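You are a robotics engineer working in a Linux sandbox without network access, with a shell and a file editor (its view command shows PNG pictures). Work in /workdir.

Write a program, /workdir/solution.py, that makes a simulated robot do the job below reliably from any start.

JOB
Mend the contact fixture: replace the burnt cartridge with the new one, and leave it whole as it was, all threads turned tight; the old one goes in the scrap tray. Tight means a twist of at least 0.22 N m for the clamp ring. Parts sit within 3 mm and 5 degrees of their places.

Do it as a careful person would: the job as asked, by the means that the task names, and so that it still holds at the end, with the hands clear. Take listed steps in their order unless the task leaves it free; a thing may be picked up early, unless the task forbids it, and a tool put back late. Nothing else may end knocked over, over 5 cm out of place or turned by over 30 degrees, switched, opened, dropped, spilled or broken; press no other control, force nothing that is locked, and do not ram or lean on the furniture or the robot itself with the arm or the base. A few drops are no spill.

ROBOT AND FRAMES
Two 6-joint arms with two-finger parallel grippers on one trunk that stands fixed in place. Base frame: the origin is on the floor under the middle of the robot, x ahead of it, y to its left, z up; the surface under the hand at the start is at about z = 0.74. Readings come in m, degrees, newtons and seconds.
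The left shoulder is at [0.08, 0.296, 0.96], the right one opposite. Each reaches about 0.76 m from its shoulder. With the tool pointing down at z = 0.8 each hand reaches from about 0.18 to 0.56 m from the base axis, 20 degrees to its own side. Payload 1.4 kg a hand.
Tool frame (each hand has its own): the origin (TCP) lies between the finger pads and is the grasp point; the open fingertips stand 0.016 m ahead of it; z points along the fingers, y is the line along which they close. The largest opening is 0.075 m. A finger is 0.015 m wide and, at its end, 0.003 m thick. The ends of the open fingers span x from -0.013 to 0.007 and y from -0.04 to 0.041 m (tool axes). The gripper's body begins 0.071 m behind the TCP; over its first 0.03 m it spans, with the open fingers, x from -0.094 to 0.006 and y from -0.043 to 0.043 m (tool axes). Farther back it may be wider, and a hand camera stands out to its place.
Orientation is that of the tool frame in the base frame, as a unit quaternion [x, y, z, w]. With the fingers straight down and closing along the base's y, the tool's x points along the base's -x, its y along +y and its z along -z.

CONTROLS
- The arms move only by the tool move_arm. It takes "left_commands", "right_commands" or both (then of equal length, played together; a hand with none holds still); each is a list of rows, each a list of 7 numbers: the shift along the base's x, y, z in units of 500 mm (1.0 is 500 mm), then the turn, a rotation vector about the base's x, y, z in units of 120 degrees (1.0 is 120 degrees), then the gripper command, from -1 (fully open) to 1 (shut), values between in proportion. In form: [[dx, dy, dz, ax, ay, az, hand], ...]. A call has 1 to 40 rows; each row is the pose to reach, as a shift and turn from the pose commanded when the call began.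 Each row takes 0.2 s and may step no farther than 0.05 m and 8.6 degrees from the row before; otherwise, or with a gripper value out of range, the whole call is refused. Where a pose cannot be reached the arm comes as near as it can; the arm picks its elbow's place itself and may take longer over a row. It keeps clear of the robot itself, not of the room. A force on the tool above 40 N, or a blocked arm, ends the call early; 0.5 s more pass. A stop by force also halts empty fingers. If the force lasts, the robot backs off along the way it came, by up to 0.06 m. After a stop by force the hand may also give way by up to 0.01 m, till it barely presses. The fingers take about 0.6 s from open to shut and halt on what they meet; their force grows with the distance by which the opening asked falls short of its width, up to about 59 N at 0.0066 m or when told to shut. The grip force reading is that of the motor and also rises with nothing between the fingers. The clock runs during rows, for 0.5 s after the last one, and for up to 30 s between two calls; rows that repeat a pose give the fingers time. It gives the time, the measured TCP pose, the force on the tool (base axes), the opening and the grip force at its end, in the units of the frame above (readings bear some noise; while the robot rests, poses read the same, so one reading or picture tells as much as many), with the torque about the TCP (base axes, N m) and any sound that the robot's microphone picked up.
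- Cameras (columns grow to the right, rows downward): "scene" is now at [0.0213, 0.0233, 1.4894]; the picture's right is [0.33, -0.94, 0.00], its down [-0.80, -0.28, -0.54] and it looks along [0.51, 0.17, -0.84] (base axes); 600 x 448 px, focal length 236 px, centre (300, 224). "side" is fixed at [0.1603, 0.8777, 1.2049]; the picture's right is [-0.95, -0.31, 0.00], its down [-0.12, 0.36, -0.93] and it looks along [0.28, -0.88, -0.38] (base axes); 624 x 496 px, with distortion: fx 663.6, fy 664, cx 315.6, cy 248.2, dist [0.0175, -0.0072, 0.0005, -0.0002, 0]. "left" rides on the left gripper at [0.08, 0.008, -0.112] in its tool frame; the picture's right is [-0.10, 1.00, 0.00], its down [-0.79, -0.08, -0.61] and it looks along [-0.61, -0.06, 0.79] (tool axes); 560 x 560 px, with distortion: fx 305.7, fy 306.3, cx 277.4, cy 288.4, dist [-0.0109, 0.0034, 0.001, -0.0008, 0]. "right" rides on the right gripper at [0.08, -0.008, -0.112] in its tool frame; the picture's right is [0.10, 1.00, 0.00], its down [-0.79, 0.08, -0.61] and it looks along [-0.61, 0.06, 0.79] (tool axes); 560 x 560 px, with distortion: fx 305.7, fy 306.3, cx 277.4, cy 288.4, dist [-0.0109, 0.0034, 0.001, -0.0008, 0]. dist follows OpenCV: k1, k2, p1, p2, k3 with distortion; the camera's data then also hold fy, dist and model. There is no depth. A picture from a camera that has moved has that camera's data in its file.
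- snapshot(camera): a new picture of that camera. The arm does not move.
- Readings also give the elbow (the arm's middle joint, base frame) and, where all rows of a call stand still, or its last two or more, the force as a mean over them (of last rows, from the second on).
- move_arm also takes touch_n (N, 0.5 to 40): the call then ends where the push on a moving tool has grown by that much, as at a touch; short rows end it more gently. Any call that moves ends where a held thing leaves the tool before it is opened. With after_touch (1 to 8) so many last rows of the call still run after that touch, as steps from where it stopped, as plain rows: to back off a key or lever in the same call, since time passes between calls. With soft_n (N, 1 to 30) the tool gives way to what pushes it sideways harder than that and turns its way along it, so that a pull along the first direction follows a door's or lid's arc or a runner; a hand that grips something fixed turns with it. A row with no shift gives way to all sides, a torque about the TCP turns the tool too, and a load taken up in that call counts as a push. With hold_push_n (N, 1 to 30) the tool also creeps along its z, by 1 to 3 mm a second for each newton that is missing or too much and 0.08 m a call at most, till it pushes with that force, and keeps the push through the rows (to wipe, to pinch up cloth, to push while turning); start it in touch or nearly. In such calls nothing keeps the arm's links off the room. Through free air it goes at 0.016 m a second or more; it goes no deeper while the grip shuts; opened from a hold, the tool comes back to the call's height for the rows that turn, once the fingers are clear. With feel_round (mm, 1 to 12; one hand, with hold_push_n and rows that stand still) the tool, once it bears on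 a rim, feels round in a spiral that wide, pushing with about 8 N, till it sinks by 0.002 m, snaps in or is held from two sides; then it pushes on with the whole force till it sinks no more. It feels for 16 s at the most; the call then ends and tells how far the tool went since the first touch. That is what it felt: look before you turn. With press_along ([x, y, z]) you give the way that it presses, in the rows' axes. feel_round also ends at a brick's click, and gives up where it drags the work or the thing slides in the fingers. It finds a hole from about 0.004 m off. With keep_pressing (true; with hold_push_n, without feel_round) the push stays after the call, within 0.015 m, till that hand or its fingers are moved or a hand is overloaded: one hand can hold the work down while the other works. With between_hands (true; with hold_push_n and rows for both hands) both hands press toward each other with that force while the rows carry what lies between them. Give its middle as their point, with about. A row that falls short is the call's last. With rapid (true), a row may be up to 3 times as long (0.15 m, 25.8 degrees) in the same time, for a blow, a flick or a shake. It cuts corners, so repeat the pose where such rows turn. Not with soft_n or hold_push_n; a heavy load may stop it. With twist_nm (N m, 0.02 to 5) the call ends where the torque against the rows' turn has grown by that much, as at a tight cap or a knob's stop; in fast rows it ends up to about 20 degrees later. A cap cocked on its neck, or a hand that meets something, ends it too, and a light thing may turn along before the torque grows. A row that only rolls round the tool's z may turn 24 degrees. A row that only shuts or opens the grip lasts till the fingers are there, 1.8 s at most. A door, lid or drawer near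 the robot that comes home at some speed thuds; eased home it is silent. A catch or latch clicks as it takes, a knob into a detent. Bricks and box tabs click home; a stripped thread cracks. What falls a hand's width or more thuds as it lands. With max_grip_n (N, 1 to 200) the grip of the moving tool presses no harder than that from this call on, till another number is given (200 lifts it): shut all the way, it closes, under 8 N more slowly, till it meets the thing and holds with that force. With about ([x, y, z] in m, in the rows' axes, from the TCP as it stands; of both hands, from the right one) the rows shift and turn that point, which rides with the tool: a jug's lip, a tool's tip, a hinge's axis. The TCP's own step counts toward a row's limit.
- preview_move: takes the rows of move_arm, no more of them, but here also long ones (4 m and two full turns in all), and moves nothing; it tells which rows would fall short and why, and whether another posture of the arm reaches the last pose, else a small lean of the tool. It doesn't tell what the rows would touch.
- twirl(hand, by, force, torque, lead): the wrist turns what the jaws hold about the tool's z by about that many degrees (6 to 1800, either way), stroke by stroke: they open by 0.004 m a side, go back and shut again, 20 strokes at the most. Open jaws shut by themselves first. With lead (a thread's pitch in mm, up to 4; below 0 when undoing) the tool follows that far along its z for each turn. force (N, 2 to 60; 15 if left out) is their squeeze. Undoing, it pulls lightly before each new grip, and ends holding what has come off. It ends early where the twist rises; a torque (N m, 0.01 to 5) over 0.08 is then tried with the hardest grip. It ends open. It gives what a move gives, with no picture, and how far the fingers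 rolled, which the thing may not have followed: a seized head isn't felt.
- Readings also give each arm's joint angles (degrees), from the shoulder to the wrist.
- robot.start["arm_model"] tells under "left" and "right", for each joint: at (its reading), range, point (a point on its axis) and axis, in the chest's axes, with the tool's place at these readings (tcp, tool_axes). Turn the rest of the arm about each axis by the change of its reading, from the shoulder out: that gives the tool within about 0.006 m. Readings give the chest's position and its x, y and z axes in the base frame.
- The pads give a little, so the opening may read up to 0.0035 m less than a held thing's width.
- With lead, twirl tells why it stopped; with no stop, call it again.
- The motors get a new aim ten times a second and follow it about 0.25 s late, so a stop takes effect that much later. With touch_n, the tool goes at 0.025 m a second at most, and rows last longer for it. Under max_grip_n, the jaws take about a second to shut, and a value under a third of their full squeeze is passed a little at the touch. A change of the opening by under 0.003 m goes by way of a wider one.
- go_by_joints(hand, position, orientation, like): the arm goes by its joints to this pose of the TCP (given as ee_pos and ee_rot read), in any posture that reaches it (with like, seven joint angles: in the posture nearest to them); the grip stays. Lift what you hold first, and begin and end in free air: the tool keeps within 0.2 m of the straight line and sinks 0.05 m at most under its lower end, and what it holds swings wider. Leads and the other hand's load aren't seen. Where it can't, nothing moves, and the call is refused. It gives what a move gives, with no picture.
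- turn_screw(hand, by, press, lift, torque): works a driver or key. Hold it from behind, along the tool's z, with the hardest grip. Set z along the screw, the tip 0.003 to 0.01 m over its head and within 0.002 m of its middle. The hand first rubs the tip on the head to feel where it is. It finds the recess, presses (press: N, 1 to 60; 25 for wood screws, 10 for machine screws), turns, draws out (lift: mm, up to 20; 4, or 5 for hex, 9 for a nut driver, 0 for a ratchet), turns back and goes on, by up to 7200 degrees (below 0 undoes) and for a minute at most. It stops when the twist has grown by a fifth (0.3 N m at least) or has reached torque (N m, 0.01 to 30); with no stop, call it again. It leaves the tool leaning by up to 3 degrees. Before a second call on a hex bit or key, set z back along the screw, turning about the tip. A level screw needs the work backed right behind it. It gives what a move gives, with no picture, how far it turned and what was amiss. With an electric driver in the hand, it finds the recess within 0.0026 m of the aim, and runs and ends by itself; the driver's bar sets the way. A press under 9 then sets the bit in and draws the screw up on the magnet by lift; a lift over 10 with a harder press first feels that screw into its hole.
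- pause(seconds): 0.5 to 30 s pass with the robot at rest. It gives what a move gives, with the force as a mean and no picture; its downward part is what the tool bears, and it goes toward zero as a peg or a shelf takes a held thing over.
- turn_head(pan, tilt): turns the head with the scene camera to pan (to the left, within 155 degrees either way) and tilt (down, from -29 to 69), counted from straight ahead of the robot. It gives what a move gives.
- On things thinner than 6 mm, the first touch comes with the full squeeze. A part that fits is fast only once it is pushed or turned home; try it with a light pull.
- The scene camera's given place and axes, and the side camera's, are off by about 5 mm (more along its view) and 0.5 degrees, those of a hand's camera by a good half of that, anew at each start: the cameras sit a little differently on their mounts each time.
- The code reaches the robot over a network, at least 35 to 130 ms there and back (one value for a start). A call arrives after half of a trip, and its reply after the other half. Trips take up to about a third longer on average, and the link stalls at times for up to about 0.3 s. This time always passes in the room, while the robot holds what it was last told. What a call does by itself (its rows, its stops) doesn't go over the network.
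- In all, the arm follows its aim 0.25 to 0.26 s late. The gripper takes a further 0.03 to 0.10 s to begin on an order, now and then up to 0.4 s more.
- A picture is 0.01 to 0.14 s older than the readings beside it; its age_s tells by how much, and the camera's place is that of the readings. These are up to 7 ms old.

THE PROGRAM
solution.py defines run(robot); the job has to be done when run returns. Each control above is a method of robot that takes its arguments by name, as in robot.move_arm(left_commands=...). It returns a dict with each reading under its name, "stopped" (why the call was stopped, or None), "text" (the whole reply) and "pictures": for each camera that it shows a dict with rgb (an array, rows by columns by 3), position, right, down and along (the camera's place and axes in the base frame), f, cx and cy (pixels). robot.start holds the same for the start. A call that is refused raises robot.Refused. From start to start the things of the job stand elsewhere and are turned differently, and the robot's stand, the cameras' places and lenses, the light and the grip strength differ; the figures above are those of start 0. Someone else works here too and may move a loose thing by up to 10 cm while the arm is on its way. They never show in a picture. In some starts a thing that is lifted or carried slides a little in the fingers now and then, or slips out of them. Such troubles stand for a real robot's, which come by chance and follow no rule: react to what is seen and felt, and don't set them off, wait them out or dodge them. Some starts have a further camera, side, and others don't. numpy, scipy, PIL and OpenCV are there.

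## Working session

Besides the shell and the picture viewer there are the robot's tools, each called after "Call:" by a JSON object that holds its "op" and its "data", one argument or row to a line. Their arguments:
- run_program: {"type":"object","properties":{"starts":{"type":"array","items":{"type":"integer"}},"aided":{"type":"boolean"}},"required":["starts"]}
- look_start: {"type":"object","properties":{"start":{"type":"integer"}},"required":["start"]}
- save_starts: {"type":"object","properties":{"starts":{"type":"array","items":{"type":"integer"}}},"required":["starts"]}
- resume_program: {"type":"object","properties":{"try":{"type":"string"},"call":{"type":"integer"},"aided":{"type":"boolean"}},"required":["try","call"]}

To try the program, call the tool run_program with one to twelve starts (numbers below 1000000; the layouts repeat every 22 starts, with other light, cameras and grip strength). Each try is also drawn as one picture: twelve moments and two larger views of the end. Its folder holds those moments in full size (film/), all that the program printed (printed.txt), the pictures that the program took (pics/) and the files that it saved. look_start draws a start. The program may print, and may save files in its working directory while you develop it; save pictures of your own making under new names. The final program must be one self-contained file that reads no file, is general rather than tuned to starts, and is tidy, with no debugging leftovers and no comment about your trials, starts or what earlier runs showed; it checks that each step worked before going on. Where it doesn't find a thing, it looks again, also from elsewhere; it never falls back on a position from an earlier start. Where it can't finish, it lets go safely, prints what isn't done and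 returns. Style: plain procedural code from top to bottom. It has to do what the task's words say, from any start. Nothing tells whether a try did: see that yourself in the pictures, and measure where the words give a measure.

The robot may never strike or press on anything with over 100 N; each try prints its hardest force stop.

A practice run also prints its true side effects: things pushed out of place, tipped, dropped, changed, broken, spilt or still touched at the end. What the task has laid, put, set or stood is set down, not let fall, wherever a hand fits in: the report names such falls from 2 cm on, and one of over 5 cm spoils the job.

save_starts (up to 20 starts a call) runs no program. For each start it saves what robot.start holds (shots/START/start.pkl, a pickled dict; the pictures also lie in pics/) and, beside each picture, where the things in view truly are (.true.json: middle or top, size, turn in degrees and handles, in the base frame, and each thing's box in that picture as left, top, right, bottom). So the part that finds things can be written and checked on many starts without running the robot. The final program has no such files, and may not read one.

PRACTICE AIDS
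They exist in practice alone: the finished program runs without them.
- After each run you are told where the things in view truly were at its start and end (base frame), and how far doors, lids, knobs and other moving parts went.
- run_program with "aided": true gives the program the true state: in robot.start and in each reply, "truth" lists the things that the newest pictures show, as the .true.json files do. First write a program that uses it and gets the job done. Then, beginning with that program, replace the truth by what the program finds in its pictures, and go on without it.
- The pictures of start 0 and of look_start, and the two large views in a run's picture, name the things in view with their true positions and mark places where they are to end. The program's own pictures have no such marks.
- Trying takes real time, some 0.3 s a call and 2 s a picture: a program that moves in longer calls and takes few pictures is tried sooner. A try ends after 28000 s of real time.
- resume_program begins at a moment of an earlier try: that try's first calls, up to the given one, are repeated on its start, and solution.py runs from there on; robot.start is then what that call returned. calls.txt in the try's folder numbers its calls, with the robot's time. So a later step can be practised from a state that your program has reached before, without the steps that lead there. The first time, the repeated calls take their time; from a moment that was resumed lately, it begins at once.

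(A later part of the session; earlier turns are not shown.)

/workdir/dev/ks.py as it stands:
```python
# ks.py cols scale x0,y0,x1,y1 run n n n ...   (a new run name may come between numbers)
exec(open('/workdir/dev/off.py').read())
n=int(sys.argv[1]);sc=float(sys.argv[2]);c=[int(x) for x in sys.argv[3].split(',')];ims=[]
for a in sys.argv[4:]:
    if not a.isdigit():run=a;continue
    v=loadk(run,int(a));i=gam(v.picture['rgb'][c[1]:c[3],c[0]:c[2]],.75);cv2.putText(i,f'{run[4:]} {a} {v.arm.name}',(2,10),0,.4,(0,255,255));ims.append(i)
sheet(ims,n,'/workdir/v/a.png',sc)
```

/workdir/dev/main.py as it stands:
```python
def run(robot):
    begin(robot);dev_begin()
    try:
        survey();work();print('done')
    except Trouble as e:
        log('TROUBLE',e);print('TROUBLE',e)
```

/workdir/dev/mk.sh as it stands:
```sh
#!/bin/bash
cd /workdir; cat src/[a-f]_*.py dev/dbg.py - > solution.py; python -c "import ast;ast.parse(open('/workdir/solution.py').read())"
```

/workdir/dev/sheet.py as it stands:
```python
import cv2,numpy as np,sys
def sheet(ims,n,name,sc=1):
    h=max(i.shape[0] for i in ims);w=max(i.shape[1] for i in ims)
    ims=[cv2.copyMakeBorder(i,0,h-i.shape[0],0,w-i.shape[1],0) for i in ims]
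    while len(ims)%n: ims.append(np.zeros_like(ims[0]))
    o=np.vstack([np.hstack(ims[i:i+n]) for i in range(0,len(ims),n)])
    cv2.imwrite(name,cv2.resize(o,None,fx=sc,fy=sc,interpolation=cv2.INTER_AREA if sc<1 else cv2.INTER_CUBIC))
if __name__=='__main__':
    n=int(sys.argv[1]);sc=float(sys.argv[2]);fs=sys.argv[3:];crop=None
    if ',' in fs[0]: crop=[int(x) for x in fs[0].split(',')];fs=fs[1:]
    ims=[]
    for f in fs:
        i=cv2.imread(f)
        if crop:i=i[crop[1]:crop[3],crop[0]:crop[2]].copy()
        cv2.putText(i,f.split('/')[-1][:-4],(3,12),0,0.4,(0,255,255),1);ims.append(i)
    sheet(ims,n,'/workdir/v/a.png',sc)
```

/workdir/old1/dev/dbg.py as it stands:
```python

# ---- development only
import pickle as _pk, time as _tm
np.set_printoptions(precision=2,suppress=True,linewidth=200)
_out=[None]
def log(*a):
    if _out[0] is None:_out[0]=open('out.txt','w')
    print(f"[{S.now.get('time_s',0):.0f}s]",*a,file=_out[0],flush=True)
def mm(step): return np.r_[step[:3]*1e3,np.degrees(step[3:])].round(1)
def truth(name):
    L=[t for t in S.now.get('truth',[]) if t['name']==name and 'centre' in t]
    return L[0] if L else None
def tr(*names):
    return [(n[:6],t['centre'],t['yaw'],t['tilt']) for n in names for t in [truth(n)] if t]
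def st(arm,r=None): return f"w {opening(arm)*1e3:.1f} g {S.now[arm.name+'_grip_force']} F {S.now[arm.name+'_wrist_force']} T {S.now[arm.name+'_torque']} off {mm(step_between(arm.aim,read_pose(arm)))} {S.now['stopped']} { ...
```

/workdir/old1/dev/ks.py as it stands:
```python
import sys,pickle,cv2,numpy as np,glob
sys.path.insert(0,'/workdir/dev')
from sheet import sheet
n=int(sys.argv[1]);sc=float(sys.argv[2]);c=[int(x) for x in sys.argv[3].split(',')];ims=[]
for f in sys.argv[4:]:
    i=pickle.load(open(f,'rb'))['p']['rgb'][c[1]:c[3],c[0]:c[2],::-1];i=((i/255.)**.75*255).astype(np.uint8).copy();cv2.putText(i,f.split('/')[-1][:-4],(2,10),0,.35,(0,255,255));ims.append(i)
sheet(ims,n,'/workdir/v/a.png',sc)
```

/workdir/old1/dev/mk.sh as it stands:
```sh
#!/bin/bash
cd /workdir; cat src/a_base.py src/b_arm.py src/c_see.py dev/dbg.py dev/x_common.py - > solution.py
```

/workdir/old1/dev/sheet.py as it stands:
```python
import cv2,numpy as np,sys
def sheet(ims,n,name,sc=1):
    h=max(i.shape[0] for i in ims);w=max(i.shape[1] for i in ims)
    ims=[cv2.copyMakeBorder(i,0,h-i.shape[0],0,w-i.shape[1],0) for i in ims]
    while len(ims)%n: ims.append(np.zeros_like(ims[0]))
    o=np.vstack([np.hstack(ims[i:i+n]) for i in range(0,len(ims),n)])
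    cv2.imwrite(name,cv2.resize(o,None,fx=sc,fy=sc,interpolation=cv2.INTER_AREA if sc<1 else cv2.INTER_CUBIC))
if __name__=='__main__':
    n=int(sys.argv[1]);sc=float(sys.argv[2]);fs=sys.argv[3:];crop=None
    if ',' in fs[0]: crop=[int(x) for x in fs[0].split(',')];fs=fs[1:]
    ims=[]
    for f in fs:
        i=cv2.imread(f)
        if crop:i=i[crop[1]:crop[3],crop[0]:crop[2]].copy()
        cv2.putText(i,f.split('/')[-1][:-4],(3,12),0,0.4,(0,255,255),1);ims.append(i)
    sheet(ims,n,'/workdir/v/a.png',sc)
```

```bash
cd /workdir
ls -l --time-style=full-iso runs/018_start*/solution.py runs/018_start*/film.png | cut -c30-; grep -v -e glide -e '] look' -e CKPT runs/018_start0/out.txt | cut -c1-190
```

```text
091 1970-01-01 00:00:00.000000000 +0000 runs/018_start0/film.png
176 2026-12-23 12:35:11.277596981 +0000 runs/018_start0/solution.py
085 1970-01-01 00:00:00.000000000 +0000 runs/018_start3/film.png
176 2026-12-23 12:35:11.671048585 +0000 runs/018_start3/solution.py
333 1970-01-01 00:00:00.000000000 +0000 runs/018_start8/film.png
176 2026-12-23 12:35:11.427584075 +0000 runs/018_start8/solution.py
[3s c3] mount left [ 0.7  2.9  1.4 -0.2  0.1  0.1] 0.9736842105263158
[8s c6] mount right [-2.6 -1.9 -1.1  0.  -0.2 -0.2] 0.9868421052631579
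[12s c10] fixture? [0.471 0.098 0.792] 0 161 0.99
[12s c11]    scrap tray [0.497 0.298] excess [0.012 0.003] err [3.7 4. ]
[12s c11]    spares holder [ 0.489 -0.085] excess [0.001 0.001] err [-1.7  1.3]
[12s c11]    spot new cartridge 1.0 [-96.3  28.7  -0.1] err [-0.6  0.   0.4] tilt 0.3/0  
[12s c12]    scrap tray [0.523 0.266] excess [-0.034  0.015] err [ 30.5 -27.5]
[12s c12]    spares holder [ 0.488 -0.089] excess [-0.002 -0.008] err [-1.9 -2.4]
[12s c12]    spot new cartridge 0.88 [-95.9  29.6  -0.1] err [-0.1  0.9  0.4] tilt 0.1/0 chg [ 0.5  0.9 -0.   0.1 -0.   0. ]
[42s c30] STEP take_ring_off
[45s c34]    again clamp ring 0.69 [-0.2  0.6 42.5] err [-0.2  0.7  1. ] tilt 0.2/0 chg [-0.2  0.6  0.5 -0.2  0.1 -0. ]
[51s c37]    again clamp ring 0.63 [-0.1  0.5 42.2] err [-0.1  0.5  0.7] tilt 0.2/0 chg [-0.1  0.5  0.2  0.1 -0.1 -0. ]
[51s c37]    reach [-0.9  0.2  0.8  0.1  0.1  0. ] w 74.9 g 0.1 F [0.5, 0.3, 0.3] T [-0.01, -0.01, 0.01] off [-0.1 -0.2  0.6  0.2  0.   0.1]
[53s c38] gripped clamp ring w 44.1 g 40.4 F [-2.5, 1.1, 0.5] T [-0.05, -0.36, 0.02] off [ 1.8  0.7  0.   0.1 -0.3  0. ]
[59s c40] stroke rise 1.0 w 44.1 g 40.6 F [1.4, 0.9, -10.4] T [0.3, 0.11, -0.04] off [ -0.2   2.1 -13.   -0.   -0.1  -0.5]
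[68s c44] gripped clamp ring w 44.1 g 40.0 F [0.0, -1.9, -0.7] T [0.05, -0.23, 0.03] off [ 1.7 -0.2  1.7 -0.2 -0.5 -0.2]
[74s c46] stroke rise 1.4 w 44.1 g 39.9 F [-1.2, 1.9, -8.9] T [-0.06, -0.18, -0.03] off [  1.6   2.5 -12.2   0.4  -0.3   0.2]
[82s c50] gripped clamp ring w 43.7 g 40.8 F [1.1, -0.9, 0.0] T [0.01, -0.1, 0.06] off [ 1.6  0.5  1.9 -0.1 -0.5  0.1]
[88s c52] stroke rise 1.1 w 43.7 g 40.4 F [1.1, 1.6, -5.5] T [-0.23, -0.41, -0.05] off [  1.6   1.8 -12.1   0.4  -0.3   0.2]
[97s c56] gripped clamp ring w 44.1 g 40.5 F [-0.4, -0.7, 0.3] T [-0.03, -0.4, 0.03] off [ 1.8 -1.1  2.  -0.2 -0.4 -0.4]
[103s c58] stroke rise 1.0 w 44.1 g 40.4 F [2.1, 1.2, -9.1] T [0.18, 0.09, -0.06] off [  2.    2.8 -11.5   0.2  -0.4   0.1]
[112s c62] gripped clamp ring w 44.1 g 40.3 F [-0.8, 0.5, 1.2] T [0.06, -0.39, 0.01] off [ 1.7 -0.7  1.3 -0.1 -0.4 -0.2]
[118s c64] stroke rise 0.9 w 44.1 g 40.4 F [0.3, 1.0, -9.0] T [0.0, -0.11, -0.07] off [  2.1   2.4 -12.3   0.3  -0.5  -0.3]
[127s c68] gripped clamp ring w 43.7 g 41.0 F [-0.9, 0.9, 1.6] T [-0.02, -0.25, 0.0] off [ 1.8 -0.6  2.   0.  -0.5 -0.2]
[133s c70] stroke rise 1.1 w 43.7 g 40.9 F [1.2, 0.9, -6.8] T [0.24, -0.05, -0.02] off [  1.9   2.3 -11.6   0.5  -0.6  -0.3]
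[141s c74] gripped clamp ring w 44.1 g 41.0 F [0.3, 0.0, -0.3] T [0.02, -0.01, 0.02] off [ 1.8 -0.9  1.4 -0.2 -0.3 -0.1]
[147s c76] stroke rise 1.6 w 44.1 g 40.2 F [-1.8, 2.5, -4.5] T [0.03, -0.11, -0.03] off [  1.9   2.9 -12.2   0.3  -0.4   0.1]
[156s c80] gripped clamp ring w 44.1 g 39.5 F [-0.6, 1.0, 0.2] T [-0.07, -0.26, 0.05] off [ 1.1 -1.5 -0.1 -0.1 -0.4 -0.2]
[162s c82] stroke rise 1.3 w 44.1 g 40.3 F [1.7, 0.6, -8.5] T [0.14, 0.05, -0.08] off [  1.3   2.5 -13.6   0.2  -0.4   0.1]
[171s c86] gripped clamp ring w 43.7 g 40.8 F [-1.0, -0.6, 0.3] T [0.03, 0.15, -0.04] off [ 0.9 -0.6  1.7  0.2 -0.5 -0. ]
[177s c88] stroke rise 7.8 w 43.7 g 40.6 F [0.8, -0.5, -0.9] T [-0.01, -0.05, -0.04] off [ 0.3  1.6 -5.2  0.3  0.   0.1]
[184s c97]    scrap tray [0.528 0.293] excess [-0.021  0.047] err [35.2 -0.6]
[184s c97]    spares holder [ 0.471 -0.066] excess [-0.031 -0.043] err [-19.   19.5]
[184s c97]    spot new cartridge 0.96 [-96.1  30.2  -0.1] err [-0.3  1.5  0.4] tilt 0.1/0 chg [-0.2  0.6  0.   0.  -0.1  0. ]
[184s c97] SPOT [0.381 0.014 0.74 ]
[190s c99]    spares holder [ 0.5   -0.099] excess [-0.013 -0.017] err [  9.6 -13. ]
[190s c99]    spot new cartridge 0.81 [-96.1  29.   -0.3] err [-0.3  0.2  0.2] tilt 0.4/0 chg [-0.1 -1.2 -0.3  0.4  0.1 -0. ]
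[190s c99] SPOT [0.381 0.014 0.74 ]
[192s c101]    held1 clamp ring 0.97 [-102.1  -76.8   20.8] err [-1.5  0.3  1.3] tilt 1.4/1 chg [-1.8  1.5 -0.6  0.7  0.4  0. ]
[197s c106]    down [ 2.6 -0.8  1.2 -0.2 -0.8  0.1] w 43.7 g 40.5 F [-2.3, 1.8, 7.3] T [0.0, 0.13, 0.01] off [ 2.9 -0.7 11.5 -0.2 -0.8  0.2]
[201s c110]    spot clamp ring 0.7 [-99.2 -79.8   0.5] err [-0.6  0.5 -0. ] tilt 0.1/0 chg [-2.3  1.2  0.5  0.1  0.  -0. ]
[201s c110] STEP take_barrel_off
[201s c110] PICK guide barrel left 0 22
[206s c114]    again guide barrel 1.0 [-0.5 -0.4 49.7] err [ 0.5 -0.4 -0.3] tilt 0.1/0 chg [-0.5 -0.4 -0.3 -0.  -0.1 -0. ]
[211s c117]    again guide barrel 0.98 [-0.3 -0.3 49.9] err [ 0.6 -0.3 -0.1] tilt 0.2/0 chg [-0.3 -0.3 -0.1 -0.1 -0.2 -0. ]
[211s c117]    reach [ 0.4  2.  -0.5 -0.2  0.3 -0.1] w 51.8 g 0.1 F [-1.2, 0.0, 0.1] T [0.03, -0.03, 0.0] off [-0.2  0.5 -0.3 -0.   0.1 -0.3]
[214s c119]    again guide barrel 0.98 [-0.1 -0.4 49.8] err [ 0.8 -0.3 -0.2] tilt 0.2/0 chg [-0.1 -0.4 -0.2 -0.1 -0.2 -0. ]
[214s c119]    reach [ 1.9 -2.1  2.3 -0.1 -0.  -0.1] w 51.8 g 0.1 F [-1.8, 1.8, 1.1] T [0.0, 0.0, -0.04] off [ 1.5 -2.1  1.8 -0.1 -0.1 -0.3]
[218s c121]    again guide barrel 1.0 [-0.1 -0.3 49.8] err [ 0.9 -0.3 -0.2] tilt 0.1/0 chg [-0.1 -0.3 -0.2 -0.1 -0.1  0. ]
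[218s c121]    reach [-3.1  1.2 -3.3  0.4  0.4  0.1] w 51.8 g 0.0 F [-0.4, 0.4, -0.3] T [-0.02, 0.0, 0.02] off [-1.3  0.6 -2.3  0.3  0.3 -0.1]
[221s c123]    again guide barrel 1.0 [-0.2 -0.3 49.9] err [ 0.8 -0.3 -0.1] tilt 0.1/0 chg [-0.2 -0.3 -0.1 -0.1 -0.1  0. ]
[221s c123]    reach [-1.6  0.1 -0.9  0.   0.2  0.1] w 51.8 g 0.0 F [0.9, -0.5, 0.0] T [0.0, 0.0, 0.0] off [-1.9  0.5 -1.9  0.1  0.4 -0.1]
[223s c124] gripped guide barrel w 23.4 g 40.3 F [0.3, -0.1, 0.0] T [0.01, -0.04, -0.01] off [-1.4  1.5 -2.1  0.1  0.4 -0.1]
[228s c130]    scrap tray [0.529 0.294] excess [-0.02   0.045] err [35.8  0.2]
[228s c130]    spot new cartridge 0.89 [-96.1  30.1  -0. ] err [-0.3  1.4  0.5] tilt 0.1/0 chg [ 0.   1.2  0.3  0.  -0.1 -0. ]
[228s c130]    spot clamp ring 0.97 [-98.8 -80.4   0. ] err [-0.2 -0.1 -0.5] tilt 0.2/0 chg [ 0.4 -0.6 -0.4 -0.1  0.1 -0. ]
[228s c130] SPOT [0.381 0.234 0.74 ]
[233s c132]    scrap tray [0.5   0.301] excess [0.033 0.004] err [7.4 7.5]
[233s c132]    spares holder [ 0.488 -0.084] excess [0.009 0.023] err [-1.9  2.4]
[233s c132]    spot new cartridge 0.88 [-95.7  27.8  -0.2] err [ 0.1 -0.8  0.3] tilt 0.1/0 chg [ 0.4 -2.3 -0.2 -0.1 -0.1  0. ]
[233s c132]    spot clamp ring 0.97 [-98.5 -79.6   0. ] err [ 0.1  0.7 -0.5] tilt 0.2/0 chg [ 0.3  0.9 -0.   0.2 -0.   0. ]
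[233s c132] SPOT [0.361 0.214 0.74 ]
[235s c134]    scrap tray [0.502 0.297] excess [0.036 0.013] err [9.1 2.9]
[235s c134]    spares holder [ 0.487 -0.085] excess [0.01  0.022] err [-3.3  0.9]
[235s c134]    spot new cartridge 1.0 [-94.4  24.9  -2.1] err [ 1.4 -3.8 -1.6] tilt 0.1/0 chg [ 1.2 -3.  -1.9 -0.1 -0.1 -0. ]
[235s c134]    spot clamp ring 0.86 [-99.9 -80.6   0.4] err [-1.3 -0.4 -0.1] tilt 0.4/0 chg [-1.5 -1.   0.3  0.3  0.2  0. ]
[235s c134] SPOT [0.381 0.214 0.74 ]
[236s c136]    held1 guide barrel 1.0 [-107.2  118.5   20. ] err [-0.   0.8  1. ] tilt 0.1/1 chg [-0.8 -0.1  0.2 -0.2 -0.4  0. ]
[242s c141]    down [-0.8 -0.5 -0.1  0.1 -0.1  0.1] w 23.4 g 40.6 F [-4.5, 1.7, 11.5] T [-0.11, 0.15, -0.01] off [-2.   0.2  8.1  0.1  0.2 -0.1]
[246s c145]    spot guide barrel 1.0 [-101.1  119.2    0. ] err [-0.   0.4  0. ] tilt 0.1/0 chg [-0.2 -0.4  0.   0.  -0.1  0. ]
[246s c145]    spot guide barrel 0.22 [-31.9 197.8  -0. ] err [68.6 79.4 -0. ] tilt 0.3/0 chg [69.  78.2 -0.   0.2 -0.2  0. ]
[246s c145]    spot guide barrel 0.26 [ -41.8 -113.4    0.1] err [  61.1 -231.7    0.1] tilt 0.1/0 chg [  59.1 -233.     0.1    0.     0.1    0. ]
[246s c145]    spot guide barrel 0.12 [ -46.  -117.8    0.1] err [  56.9 -236.1    0.1] tilt 0.1/0 chg [  54.9 -237.4    0.1   -0.1    0.1   -0. ]
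[246s c145]    spot guide barrel 0.14 [ -46.3 -117.2    0.1] err [  56.6 -235.5    0.1] tilt 0.1/0 chg [  54.7 -236.8    0.1   -0.1    0.1   -0. ]
[246s c145] STEP scrap_old
[246s c145] PICK burnt cartridge left 0 22
[251s c149]    again burnt cartridge 0.77 [ 0.1  0.1 33.9] err [0.1 0.1 0.4] tilt 0.1/0 chg [ 0.1  0.1 -0.1 -0.   0.1  0. ]
[255s c152]    again burnt cartridge 0.87 [ 0.2  0.1 34. ] err [0.2 0.1 0.5] tilt 0.1/0 chg [ 0.2  0.1 -0.  -0.   0.1  0. ]
[255s c152]    reach [-0.9 -0.7 -1.1  0.3  0.2 -0.2] w 43.4 g 0.2 F [0.6, -0.4, 0.0] T [0.0, 0.04, 0.04] off [ 0.2  0.6 -0.5  0.1  0.  -0. ]
[257s c153] gripped burnt cartridge w 31.1 g 41.8 F [0.5, -0.6, 0.2] T [-0.05, 0.04, -0.02] off [ 0.2  1.4 -1.   0.4 -0.  -0. ]
[257s c153] MISHAP the fingers missed the burnt cartridge
[261s c156] RECOVER burnt foot [ 0.   0.  33.5] tilt 0 yaw -90.0 new c foot [-96.   28.   -0.5] tilt 0 yaw -145.0 guide foot [-102.  118.    0.] tilt 0 yaw -79.0 clamp foot [-98.  -81.    0.
[263s c159] RECOVER burnt foot [ 0.   0.  33.5] tilt 0 yaw -90.0 new c foot [-96.   28.   -0.5] tilt 0 yaw -145.0 guide foot [-102.  118.    0.] tilt 0 yaw -79.0 clamp foot [-98.  -81.    0.
[263s c159] STEP scrap_old
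[263s c159] PICK burnt cartridge left 0 22
[266s c163]    again burnt cartridge 0.77 [ 0.1  0.1 33.9] err [0.1 0.1 0.4] tilt 0.1/0 chg [ 0.1  0.1 -0.1 -0.   0.1 -0. ]
[271s c166]    again burnt cartridge 0.87 [ 0.2  0.1 33.9] err [0.3 0.1 0.4] tilt 0.2/0 chg [ 0.2  0.1 -0.1 -0.1  0.1 -0. ]
[271s c166]    reach [-0.1 -0.4  0.3  0.1  0.2 -0.3] w 43.7 g 0.1 F [0.3, -0.4, 0.0] T [0.0, 0.02, 0.0] off [ 0.2  0.4 -0.2  0.1 -0.  -0.2]
[274s c167] gripped burnt cartridge w 14.7 g 42.5 F [1.2, -0.3, 0.3] T [-0.02, 0.0, -0.03] off [ 0.3  0.8 -0.1  0.2 -0.  -0. ]
[281s c172]    scrap tray [0.498 0.297] excess [0.014 0.012] err [5.3 3.5]
[282s c174]    held1 burnt cartridge 0.93 [ 18.1 201.7  26.2] err [ 0.5  3.7 -2.3] tilt 0.6/0 chg [ 1.8 -0.2 -0.9  0.3 -0.3 -0. ]
[289s c180]    down [ 1.1 -0.3 -1.7  0.  -0.5 -0.1] w 14.7 g 41.9 F [0.8, 0.8, 1.7] T [0.02, 0.05, 0.0] off [ 1.4  0.2 12.   0.  -0.6 -0.2]
[293s c184]    intray burnt cartridge 0.73 [ 18.7 202.7   3.7] err [-0.8  3.7  0.2] tilt 0.5/0 chg [ 0.2 -0.3 -0.3  0.5 -0.  -0. ]
[293s c184] STEP <lambda>
[293s c184] PICK new cartridge left 0 22
[298s c188]    spot new cartridge 0.71 [-95.7  28.3  -0.2] err [ 0.1 -0.4  0.3] tilt 0.2/0 chg [-1.2  3.4  1.9 -0.1 -0.1  0. ]
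[303s c191]    spot new cartridge 0.63 [-95.3  27.8  -0.3] err [ 0.5 -0.8  0.2] tilt 0.2/0 chg [ 0.4 -0.4 -0.1  0.  -0.1  0. ]
[303s c191]    reach [-0.5 -0.2  0.5 -0.1 -0.  -0.3] w 43.7 g 0.0 F [0.1, -0.5, 0.5] T [-0.02, -0.01, -0.03] off [ 0.3  0.4 -0.2 -0.1  0.  -0.1]
[305s c192] gripped new cartridge w 14.7 g 41.0 F [-1.2, -0.1, -0.2] T [-0.02, -0.04, 0.0] off [-0.4  1.7 -1.2 -0.2  0.  -0.3]
[316s c197]    held2 new cartridge 0.88 [-3.8 -1.  61.4] err [ 0.2 -0.   0.9] tilt 0.1/0 chg [-0.5 -0.   0.4 -0.2 -0.5  0. ]
[319s c199]    line [ 0.9 -0.2 -0.1  0.   0.1  0.1] w 14.7 g 41.1 F [-0.7, -0.1, -0.1] T [-0.03, -0.04, 0.02] off [-0.5 -0.3 -0.7  0.1  0.2 -0.1]
[321s c200]   entered? [-0.2 -0.5 43.6] w 14.7 g 40.6 F [-0.9, 0.1, 0.9] T [0.03, 0.05, -0.02] off [-0.3 -0.2  2.6 -0.2  0.1  0.1]
[326s c207]    held2 new cartridge 0 [ 0.  -0.  35.1] err [-0.  -0.   0.6] tilt 0.1/0 chg [0. 0. 0. 0. 0. 0.]
[326s c207]   down [ 0.  -0.  35.1] new c foot [ 0.   0.  34.5] tilt 0 yaw -142.0 w 14.7 g 41.0 F [-2.2, 0.5, 6.0] T [0.05, -0.01, 0.02] off [-0.2  1.2 11.5 -0.2  0.1  0.2]
[331s c212]    seated new cartridge 0.77 [-0.1 -0.2 33.3] err [-0.1 -0.2 -0.2] tilt 0.1/0 chg [-0.1 -0.2 -0.7  0.1  0.1  0. ]
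[331s c212] STEP <lambda>
[331s c212] PICK guide barrel left 0 22
[339s c216]    spot guide barrel 1.0 [-100.8  119.3    0. ] err [0.3 0.5 0. ] tilt 0.2/0 chg [ 0.3  0.1 -0.   0.1 -0.2  0. ]
[339s c216]    spot guide barrel 0.2 [-37.1 166.   -0. ] err [63.7 47.9 -0. ] tilt 0.4/0 chg [64.1 46.8 -0.  -0.4 -0.  -0. ]
[339s c216]    spot guide barrel 0.16 [-74.7 -96.6  -0. ] err [  28.  -215.2   -0. ] tilt 0.0/0 chg [  26.4 -215.8   -0.    -0.     0.     0. ]
[339s c216]    spot guide barrel 0.24 [ -40.8 -111.1    0.1] err [  62.  -229.4    0.1] tilt 0.1/0 chg [  60.4 -230.3    0.1    0.1    0.1   -0. ]
[344s c219]    spot guide barrel 0.26 [-88.4 193.9   0.1] err [12.2 75.2  0.1] tilt 0.0/0 chg [12.4 74.6  0.1  0.  -0.  -0. ]
[344s c219]    spot guide barrel 1.0 [-101.8  118.5   -0.2] err [-0.7 -0.2 -0.2] tilt 0.1/0 chg [-1.  -0.8 -0.2  0.  -0.1 -0. ]
[344s c219]    spot guide barrel 0.45 [-74.4 171.    0.1] err [26.3 52.5  0.1] tilt 0.1/0 chg [26.3 51.8  0.1  0.1 -0.  -0. ]
[344s c219]    spot guide barrel 0.45 [-72.9 171.5  -0.6] err [27.8 52.9 -0.6] tilt 0.1/0 chg [27.9 52.2 -0.6  0.1 -0.1  0. ]
[344s c219]    spot guide barrel 0 [-95.1 -56.5   0. ] err [   7.3 -175.2   -0. ] tilt 0.0/0 chg [   5.7 -175.8   -0.     0.     0.     0. ]
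[344s c219]    spot guide barrel 0 [-89.5 -55.    0. ] err [  12.9 -173.7   -0. ] tilt 0.0/0 chg [  11.3 -174.3   -0.     0.     0.     0. ]
[344s c219]    reach [-0.3  0.9 -0.5  0.1  0.  -0.3] w 51.4 g 0.0 F [0.1, 1.0, 0.8] T [0.02, 0.04, 0.02] off [-1.3  0.1 -0.7  0.1  0.  -0.3]
[346s c220] gripped guide barrel w 23.4 g 40.6 F [1.5, -0.1, 0.1] T [0.02, 0.03, 0.01] off [-1.1  0.1 -0.7 -0.1 -0.1 -0.1]
[358s c225]    held2 guide barrel 0.98 [-4.   2.5 80.5] err [0.3 0.3 0.5] tilt 0.9/1 chg [-0.  -0.2  0.2 -0.  -0.3 -0. ]
[361s c227]    line [-0.4  0.4 -0.6  0.2  0.5  0.2] w 23.4 g 40.1 F [0.5, 0.9, -1.8] T [0.01, -0.01, 0.0] off [-3.3  1.3 -4.2  0.4  0.8 -0.1]
[363s c228]   entered? [ 0.5  1.  60.9] w 23.4 g 40.7 F [0.4, -1.8, -0.6] T [-0.01, 0.02, 0.0] off [-1.5  2.9 -1.   0.2  0.6 -0. ]
[369s c236]    held2 guide barrel 1.0 [ 0.8 -0.4 50.3] err [-0.3  0.7  0.3] tilt 0.3/0 chg [-0.1  0.1  0.2 -0.1 -0.2 -0. ]
[369s c236]   down [ 0.8 -0.4 50.3] guide foot [ 1. -1. 50.] tilt 0 yaw -90.0 w 23.4 g 40.3 F [-2.0, 0.6, 6.6] T [0.03, -0.07, 0.01] off [-2.1  0.6  8.8  0.4  0.6 -0.1]
[374s c241]    seated guide barrel 0.84 [ 0.6 -0.5 50.2] err [-0.4 -0.5  0.2] tilt 0.2/0 chg [ 0.6 -0.5  0.2 -0.1 -0.2  0. ]
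[374s c241] STEP put_ring_on
[374s c241] PICK clamp ring left 0 22
[382s c245]    spot clamp ring 0.68 [-99.1 -79.8   0.4] err [-0.5  0.5 -0.1] tilt 0.1/0 chg [ 0.8  0.8  0.  -0.   0.1 -0. ]
[387s c248]    spot clamp ring 0.71 [-99.5 -79.7   0.4] err [-0.9  0.6 -0.1] tilt 0.0/0 chg [-0.4  0.1  0.   0.  -0.  -0. ]
[387s c248]    reach [ 0.6 -0.4  0.5 -0.1  0.   0. ] w 72.4 g 0.1 F [0.6, -0.4, 0.9] T [0.03, 0.05, 0.0] off [ 0.2 -1.1  0.9 -0.2  0.1 -0. ]
[389s c249] gripped clamp ring w 44.1 g 39.2 F [-0.3, 0.1, -1.0] T [-0.02, 0.03, -0.02] off [ 0.4  0.1  0.7 -0.2  0.1 -0.1]
[400s c254]    held2 clamp ring 0.84 [ -3.9  -3.5 108.1] err [ 0.1 -0.5 -0.4] tilt 0.1/0 chg [-0.1 -0.3 -0.3 -0.1 -0.4  0. ]
[404s c256]    line [-0.1 -0.3 -0.1  0.2  0.2  0. ] w 44.1 g 39.8 F [0.0, 0.4, 0.7] T [-0.03, -0.01, -0.04] off [-1.4 -0.1 -1.3  0.1  0.4 -0.1]
[406s c257]   entered? [ 0.8  0.1 80.5] w 44.1 g 40.0 F [2.7, -1.5, 0.1] T [0.0, 0.08, 0.02] off [-0.4  0.6  3.5 -0.1  0.  -0. ]
[414s c267]    held2 clamp ring 0.82 [ 0.2  0.1 46.5] err [ 0.2  0.1 -0. ] tilt 0.3/0 chg [ 0.2 -0.1 -0.2  0.2 -0.2  0. ]
[414s c267]   down [ 0.2  0.1 46.5] clamp foot [ 0.   0.  46.5] tilt 0 yaw -147.0 w 44.1 g 39.3 F [-2.3, 1.1, 5.4] T [0.08, 0.01, 0.01] off [-1.3 -1.4  9.7 -0.1 -0.  -0.1]
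[419s c272]    seated clamp ring 0.76 [ 0.2  0.2 46.2] err [ 0.2  0.2 -0.3] tilt 0.0/0 chg [ 0.2  0.2 -0.3  0.   0.  -0. ]
[419s c272] STEP tighten_ring
[428s c276]    again clamp ring 0.47 [-0.3 -0.3 46.7] err [-0.3 -0.3  0.2] tilt 0.1/0 chg [-0.4 -0.5  0.6  0.1 -0.1 -0. ]
[433s c279]    again clamp ring 0.67 [-0.2 -0.4 46.8] err [-0.2 -0.4  0.3] tilt 0.3/0 chg [-0.3 -0.6  0.6  0.2  0.1 -0. ]
[433s c279]    reach [-0.4  0.3  0.9 -0.2  0.2 -0.2] w 73.1 g 0.1 F [-0.1, -0.2, 1.0] T [0.0, 0.0, 0.0] off [-0.2  0.5  0.5 -0.1 -0.  -0.1]
[435s c280] gripped clamp ring w 44.1 g 40.6 F [-0.5, 1.7, -0.1] T [-0.04, -0.06, -0.02] off [-0.8 -1.   0.2 -0.3 -0.1 -0.1]
[440s c281] stroke -60 [ 0.   0.  45.7] w 44.1 g 41.3 F [0.3, 0.7, 0.2] T [-0.08, 0.42, 0.06] off [-0.6 -1.4  3.  -0.1 -0.2  0.3]
[448s c285] gripped clamp ring w 43.7 g 41.1 F [3.2, -0.6, 0.4] T [-0.27, -0.15, -0.08] off [ 0.8 -0.1  2.5 -0.3 -0.3 -0.1]
[453s c286] stroke -60 [ 0.   0.  45.2] w 43.7 g 40.8 F [1.9, -0.5, -0.1] T [-0.14, 0.12, 0.02] off [-0.5 -3.3  4.2 -0.4 -0.1  0.3]
[461s c290] gripped clamp ring w 44.1 g 40.7 F [-4.0, 2.6, -0.1] T [-0.38, -0.28, -0.07] off [-0.4 -0.6  0.4 -0.2 -0.1  0. ]
[466s c291] stroke -60 [ 0.   0.  44.7] w 44.1 g 40.6 F [-3.5, 0.3, 0.4] T [-0.01, -0.38, 0.02] off [-0.1 -0.9  2.5 -0.2  0.2  0.2]
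[474s c295] gripped clamp ring w 44.1 g 40.3 F [2.2, -0.3, 1.4] T [0.3, 0.28, 0.05] off [ 1.5  0.7  0.6 -0.2 -0.5 -0. ]
[479s c296] stroke -60 [ 0.   0.  44.2] w 44.4 g 40.6 F [-1.5, -1.2, -0.8] T [0.04, 0.06, 0.07] off [ 0.  -2.1  2.6 -0.8 -0.3  0.1]
[488s c300] gripped clamp ring w 43.7 g 41.2 F [0.2, -0.1, 1.3] T [0.0, 0.02, 0.03] off [ 0.6  0.3  1.2 -0.1 -0.2  0.2]
[492s c301] stroke -60 [ 0.   0.  43.7] w 43.7 g 40.4 F [-1.2, -0.3, 0.6] T [-0.06, 0.19, 0.07] off [-0.3 -1.5  2.9 -0.3 -0.2  0.2]
[501s c305] gripped clamp ring w 44.1 g 41.0 F [-2.5, 0.9, 0.4] T [0.03, -0.03, -0.03] off [ 0.5  0.1  0.9  0.  -0.1  0.1]
[505s c306] stroke -60 [ 0.   0.  43.2] w 44.1 g 40.2 F [-2.2, 0.9, -0.4] T [-0.12, 0.15, 0.05] off [-0.1 -1.6  2.9 -0.6 -0.2  0.3]
[514s c310] gripped clamp ring w 44.1 g 40.9 F [-1.2, 0.9, 0.1] T [-0.13, -0.14, 0.01] off [ 0.8  0.1  0.7 -0.  -0.   0.1]
[518s c311] stroke -60 [ 0.   0.  42.7] w 44.4 g 40.9 F [-1.0, 1.0, -0.3] T [-0.13, 0.14, 0.05] off [-0.1 -1.5  2.5 -0.4 -0.2  0.3]
[527s c315] gripped clamp ring w 44.1 g 40.2 F [1.7, -0.3, 0.8] T [-0.2, -0.11, 0.0] off [ 1.4  0.5  0.7 -0.2 -0.1  0. ]
[531s c316] stroke -60 [ 0.   0.  42.2] w 44.1 g 39.9 F [-1.6, -0.4, 0.1] T [-0.07, -0.05, 0.05] off [-0.  -2.4  2.4 -0.2 -0.1  0.3]
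[540s c320] gripped clamp ring w 44.1 g 40.4 F [0.1, -0.6, 0.5] T [0.25, 0.27, 0.0] off [-0.1 -0.1  0.  -0.2 -0.3  0.1]
[544s c321] stroke -59 [ 0.  0. 42.] w 44.1 g 40.5 F [-3.6, 0.7, 0.2] T [-0.23, 0.23, 0.06] off [-0.5 -0.6  1.7 -0.1 -0.1  0.7]
[553s c325] gripped clamp ring w 44.1 g 39.5 F [2.1, -1.4, 1.2] T [0.31, 0.33, 0.01] off [ 0.8  0.6  1.7 -0.2 -0.2 -0.2]
[554s c326] STOP left stopped in row 3 (left hand): the torque grew by the amount asked; the commanded pose is now the measured one w 44.1 g 39.5 F [0.7, -1.1, -3.6] T [0.33, 0.27, -0.04] of
[554s c326] stroke 50 [ 0.  0. 42.] w 44.1 g 39.5 F [0.7, -1.1, -3.6] T [0.33, 0.27, -0.04] off [0. 0. 0. 0. 0. 0.]
[568s c337] twists [0, 0, 0.14, 0.17, 0.16, 0.34, 0.39, 0.23, 0.25, 0.26, 0.42, 0.44, 0.6] 28 w 43.7 g 36.9 F [-2.4, -0.3, 0.8] T [0.1, -0.03, 0.6] off [ 1.9 -0.1  0.9 -0.2 -0.4  4.3]
[575s c343]    seated clamp ring 0.73 [-0.1 -0.  41.8] err [-0.1 -0.   0.3] tilt 0.3/0 chg [-0.1 -0.  -0.2 -0.2  0.2  0. ]
```

View /workdir/runs/018_start0/film.png

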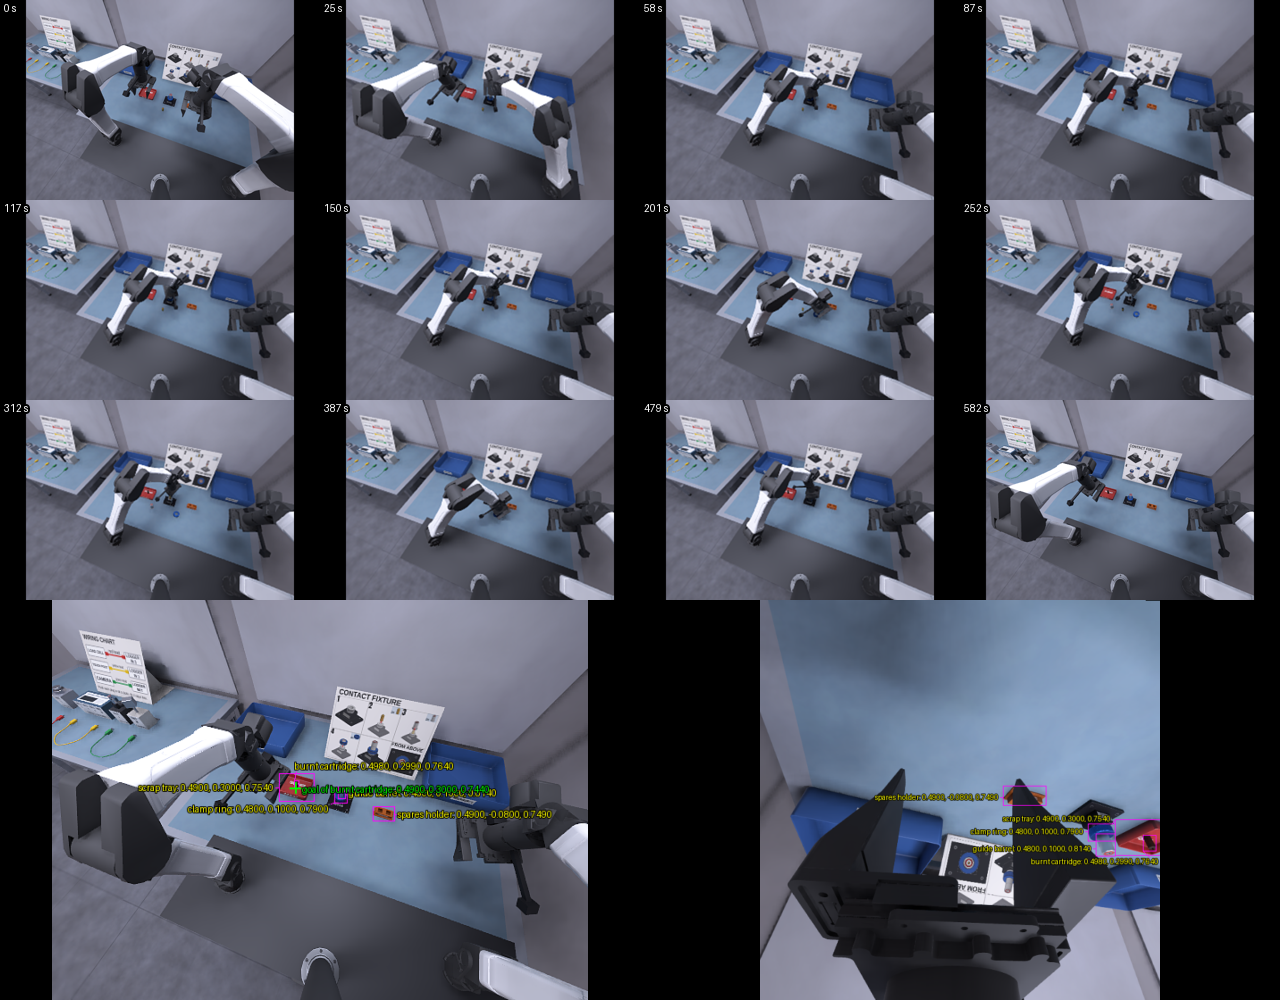

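```bash
cd /workdir; cat > dev/brief.sh <<'E'
#!/bin/bash
# brief.sh runs...
for r in "$@"; do echo "=== $r"; grep -E 'MISHAP|TROUBLE|STOP|TEXT|RECOVER|PICK|twists|shaken|held2|held1|seated|intray|   down|jaws' /workdir/runs/$r/out.txt | grep -v 'torque grew' | sed -e 's/ F \[.*//' -e 's/ chg .*//' | cut -c1-${W:-170}; done
E
chmod +x dev/brief.sh; dev/brief.sh 018_start3 018_start8; grep -B8 -A12 MISHAP runs/018_start3/out.txt | cut -c1-170
```

```text
=== 018_start3
[200s c107]    held1 clamp ring 0.78 [-99.8 -23.   21.7] err [-0.2 -0.   0.2] tilt 0.4/0
[205s c112]    down [ 1.3 -0.3 -0.6  0.5 -0.2 -0.1] w 43.7 g 41.6
[209s c116] PICK guide barrel right 0 22
[238s c138]    held1 guide barrel 0.84 [-101.6   76.6   21.1] err [-0.8  0.1  0.1] tilt 1.3/1
[244s c143]    down [-0.4 -1.6 -0.2 -0.1  0.2  0. ] w 23.6 g 41.9
[248s c147] PICK burnt cartridge left 0 27
[274s c162]    held1 burnt cartridge 0.75 [ 15.1 194.1  25. ] err [1.9 0.9 0.5] tilt 0.5/0
[279s c167]    down [ 3.5 -2.2  0.4 -0.5 -0.8 -0. ] w 14.6 g 43.7
[283s c171]    intray burnt cartridge 0.63 [ 20.3 191.8   3.9] err [ 2.1 -0.6  0.4] tilt 0.1/0
[283s c171] PICK new cartridge right 0 22
[311s c186]    held2 new cartridge 0.89 [-3.5 -1.5 60.7] err [ 0.3 -0.6  0.2] tilt 0.6/1
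[321s c196]    held2 new cartridge 0 [ 0.6  0.2 35.2] err [ 0.5 -0.9 -0.3] tilt 0.4/1
[321s c196]   down [ 0.6  0.1 35.2] new c foot [ 0.   1.  35.5] tilt 1 yaw -88.0 w 14.6 g 44.1
[326s c201]    seated new cartridge 0.77 [ 0.3  0.  33.3] err [ 0.4  0.  -0.2] tilt 0.1/0
[326s c201] PICK guide barrel right 0 22
[338s c208] MISHAP the guide barrel is not where it was
[340s c211] RECOVER burnt foot [ 22.  192.    3.5] tilt 0 yaw -70.0 new c foot [ 0.   0.  33.5] tilt 0 yaw -88.0 guide foot [-99.  80.   0.] tilt 0 yaw -75.0 clamp foot [
[344s c214] RECOVER burnt foot [ 22.  192.    3.5] tilt 0 yaw -70.0 new c foot [ 0.   0.  33.5] tilt 0 yaw -88.0 guide foot [-99.  80.   0.] tilt 0 yaw -75.0 clamp foot [
[356s c224] PICK guide barrel right 0 22
[382s c237]    held2 guide barrel 1.0 [-5.5 -1.2 81.4] err [ 0.7 -0.9  0.4] tilt 0.7/1
[399s c252]    held2 guide barrel 1.0 [ 0.2 -0.2 50.2] err [ 0.1 -0.3  0.2] tilt 0.4/0
[399s c252]   down [ 0.2 -0.2 50.2] guide foot [ 0.  0. 50.] tilt 0 yaw -90.0 w 23.6 g 40.7
[404s c257]    seated guide barrel 0.87 [ 0.1 -0.4 49.9] err [-0.  -0.3 -0.1] tilt 0.4/0
[404s c257] PICK clamp ring right 0 22
[432s c272]    held2 clamp ring 0.85 [ -2.5   1.5 107.8] err [-0.4 -0.5  0.3] tilt 0.1/0
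[448s c287]    held2 clamp ring 0.89 [ 0.3 -0.3 46.3] err [ 0.1 -0.2 -0.2] tilt 0.7/0
[448s c287]   down [ 0.2 -0.3 46.3] clamp foot [ 0.   0.  46.5] tilt 0 yaw -30.0 w 43.9 g 41.8
[453s c292]    seated clamp ring 0.68 [-0.2 -0.  46.3] err [-0.2 -0.  -0.2] tilt 0.2/0
[602s c359] twists [0, 0, 0.06, 0.15, 0.15, 0.2, 0.33, 0.27, 0.29, 0.22, 0.37, 0.5, 0.45] 20 w 43.7 g 39.0
[609s c365]    seated clamp ring 0.72 [-0.3  0.  41.9] err [-0.2  0.   0.4] tilt 0.4/0
=== 018_start8
[190s c104]    held1 clamp ring 0.82 [-100.6   61.5   21.8] err [ 0.6  0.7 -1.7] tilt 0.8/1
[196s c110]    down [ 2.   0.3 -3.   0.1 -0.1  0.3] w 44.1 g 41.2
[200s c114] PICK guide barrel left 0 22
[231s c138]    held1 guide barrel 0.74 [-103.2  -35.5   19.9] err [-0.9  0.4  0.9] tilt 0.5/1
[237s c143]    down [-1.3  1.6 -0.1  0.2  0.3  0.2] w 23.4 g 44.0
[241s c147] PICK burnt cartridge left 0 22
[268s c166]    held1 burnt cartridge 0.93 [ -0.3 199.7  23.1] err [ 2.5 -0.2 -2.4] tilt 0.4/0
[274s c171]    down [ 0.7 -0.2 -1.9 -0.1 -0.2  0.1] w 14.7 g 37.6
[278s c175]    intray burnt cartridge 0.85 [ -0.2 201.5   3.5] err [ 1.9  1.6 -0. ] tilt 0.1/0
[278s c175] PICK new cartridge right 0 38
[311s c192]    held2 new cartridge 0.84 [-5.  -2.3 60.8] err [-0.   0.2  0.3] tilt 0.5/0
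[327s c206]    held2 new cartridge 0 [ 0.5  0.6 34. ] err [ 0.4  0.4 -0.5] tilt 0.4/1
[327s c206]   down [ 0.6  0.5 34. ] new c foot [ 0.   0.  34.5] tilt 1 yaw 125.0 w 14.7 g 39.5
[332s c211]    seated new cartridge 0.9 [ 0.8 -0.1 33.6] err [ 0.9 -0.2  0.1] tilt 0.3/0
[332s c211] PICK guide barrel left 0 22
[367s c230]    held2 guide barrel 1.0 [-5.5  3.5 79.6] err [ 0.2 -0.3  0.6] tilt 1.2/1
[382s c244]    held2 guide barrel 0.89 [ 1.3  0.1 50. ] err [0.3 0.1 0. ] tilt 0.3/0
[382s c244]   down [ 1.3 -0.  50. ] guide foot [ 1.  0. 50.] tilt 0 yaw -89.0 w 23.4 g 44.2
[387s c249]    seated guide barrel 0.88 [ 0.9 -0.1 49.9] err [-0.1 -0.2 -0.1] tilt 0.1/0
[387s c249] PICK clamp ring left 0 22
[412s c262]    held2 clamp ring 0.86 [ -2.6   2.  104.9] err [0.6 0.2 0.4] tilt 0.5/1
[432s c279]    held2 clamp ring 0.85 [-0.1  0.1 46.3] err [-0.   0.  -0.2] tilt 0.3/0
[432s c279]   down [-0.   0.1 46.3] clamp foot [ 0.   0.  46.5] tilt 0 yaw -148.0 w 44.1 g 42.9
[436s c284]    seated clamp ring 0.71 [ 0.4  0.4 46. ] err [ 0.4  0.3 -0.5] tilt 0.3/0
[579s c346] twists [0, 0, 0.05, 0.22, 0.22, 0.31, 0.34, 0.4, 0.44, 0.48] 34 w 43.8 g 42.6
[586s c352]    seated clamp ring 0.76 [-0.3 -0.2 42. ] err [-0.3 -0.1  0.5] tilt 0.2/0
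[333s c205] look right k41 119 0.98 [ 1.2 -0.8  1.3 -0.2  0.2 -0. ]
[333s c205]    spot guide barrel 1.0 [-100.3   78.6    0.1] err [0.3 0.7 0.1] tilt 0.2/0 chg [ 0.2 -0.1 -0.1 -0.2 -0.  -0. ]
[333s c205]    spot guide barrel 0.3 [-30.1 120.   -0.1] err [71.3 40.6 -0.1] tilt 0.1/0 chg [70.4 41.3 -0.3 -0.  -0.1  0. ]
[338s c208] look right k42 84 0.87 [-1.3  0.7 -0.3 -0.1 -0.   0.1]
[338s c208]    spot guide barrel 0.18 [-63.2 126.4  -0.2] err [38.3 47.6 -0.2] tilt 0.2/0 chg [37.1 47.8 -0.3  0.2  0.1 -0. ]
[338s c208]    spot guide barrel 0.18 [-58.5 132.2   0.1] err [43.1 53.2  0.1] tilt 0.2/0 chg [41.8 53.5  0.   0.2 -0.   0. ]
[338s c208]    spot guide barrel 0.33 [-48.3 104.5  -0. ] err [52.8 25.4 -0. ] tilt 0.0/0 chg [52.  25.9 -0.1  0.   0.  -0. ]
[338s c208]    spot guide barrel 0.16 [ -3.  139.4   0.1] err [98.8 59.4  0.1] tilt 0.2/0 chg [97.3 60.8  0.   0.   0.2 -0. ]
[338s c208] MISHAP the guide barrel is not where it was
[340s c211] look left k43 60 0.77 [ 0.8 -1.5  2.9 -0.4 -0.3 -0.1]
[340s c211] RECOVER burnt foot [ 22.  192.    3.5] tilt 0 yaw -70.0 new c foot [ 0.   0.  33.5] tilt 0 yaw -88.0 guide foot [-99.  80.   0.] tilt 0 yaw -75.0 clamp foot [
[344s c214] look right k44 160 0.99 [ 0.8 -0.  -0.9  0.1 -0.   0. ]
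[344s c214] RECOVER burnt foot [ 22.  192.    3.5] tilt 0 yaw -70.0 new c foot [ 0.   0.  33.5] tilt 0 yaw -88.0 guide foot [-99.  80.   0.] tilt 0 yaw -75.0 clamp foot [
[346s c216] look left k45 42 0.76 [ 1.3 -1.4  1.7 -0.2 -0.2  0. ]
[346s c216]    spot guide barrel 0.38 [-12.  182.8   0. ] err [ 90.7 103.    0. ] tilt 0.1/0  
[349s c218] look right k46 166 0.99 [-1.5  1.2  1.5  0.1 -0.2  0.2]
[349s c218]    spot guide barrel 0.18 [-19.9 125.3   0. ] err [81.6 45.7  0. ] tilt 0.1/0  
[349s c218]    spot guide barrel 0.18 [ 24.  229.6   0. ] err [127.5 149.1   0. ] tilt 0.1/0  
[351s c220] look left k47 132 0.89 [-0.1 -2.5  2.3 -0.5 -0.2 -0.1]
[351s c220]    spot guide barrel 0.1 [ 25.  270.3   0. ] err [129.3 189.7   0. ] tilt 0.1/0  
[351s c220]    spot guide barrel 0.18 [-10.1 199.4  -0. ] err [ 92.9 119.6  -0. ] tilt 0.1/0  
```

```bash
cd /workdir; python dev/ks.py 3 0.9 0,0,560,480 018_start3 41 42 44 46 47 48
```

```text
(no output)
```

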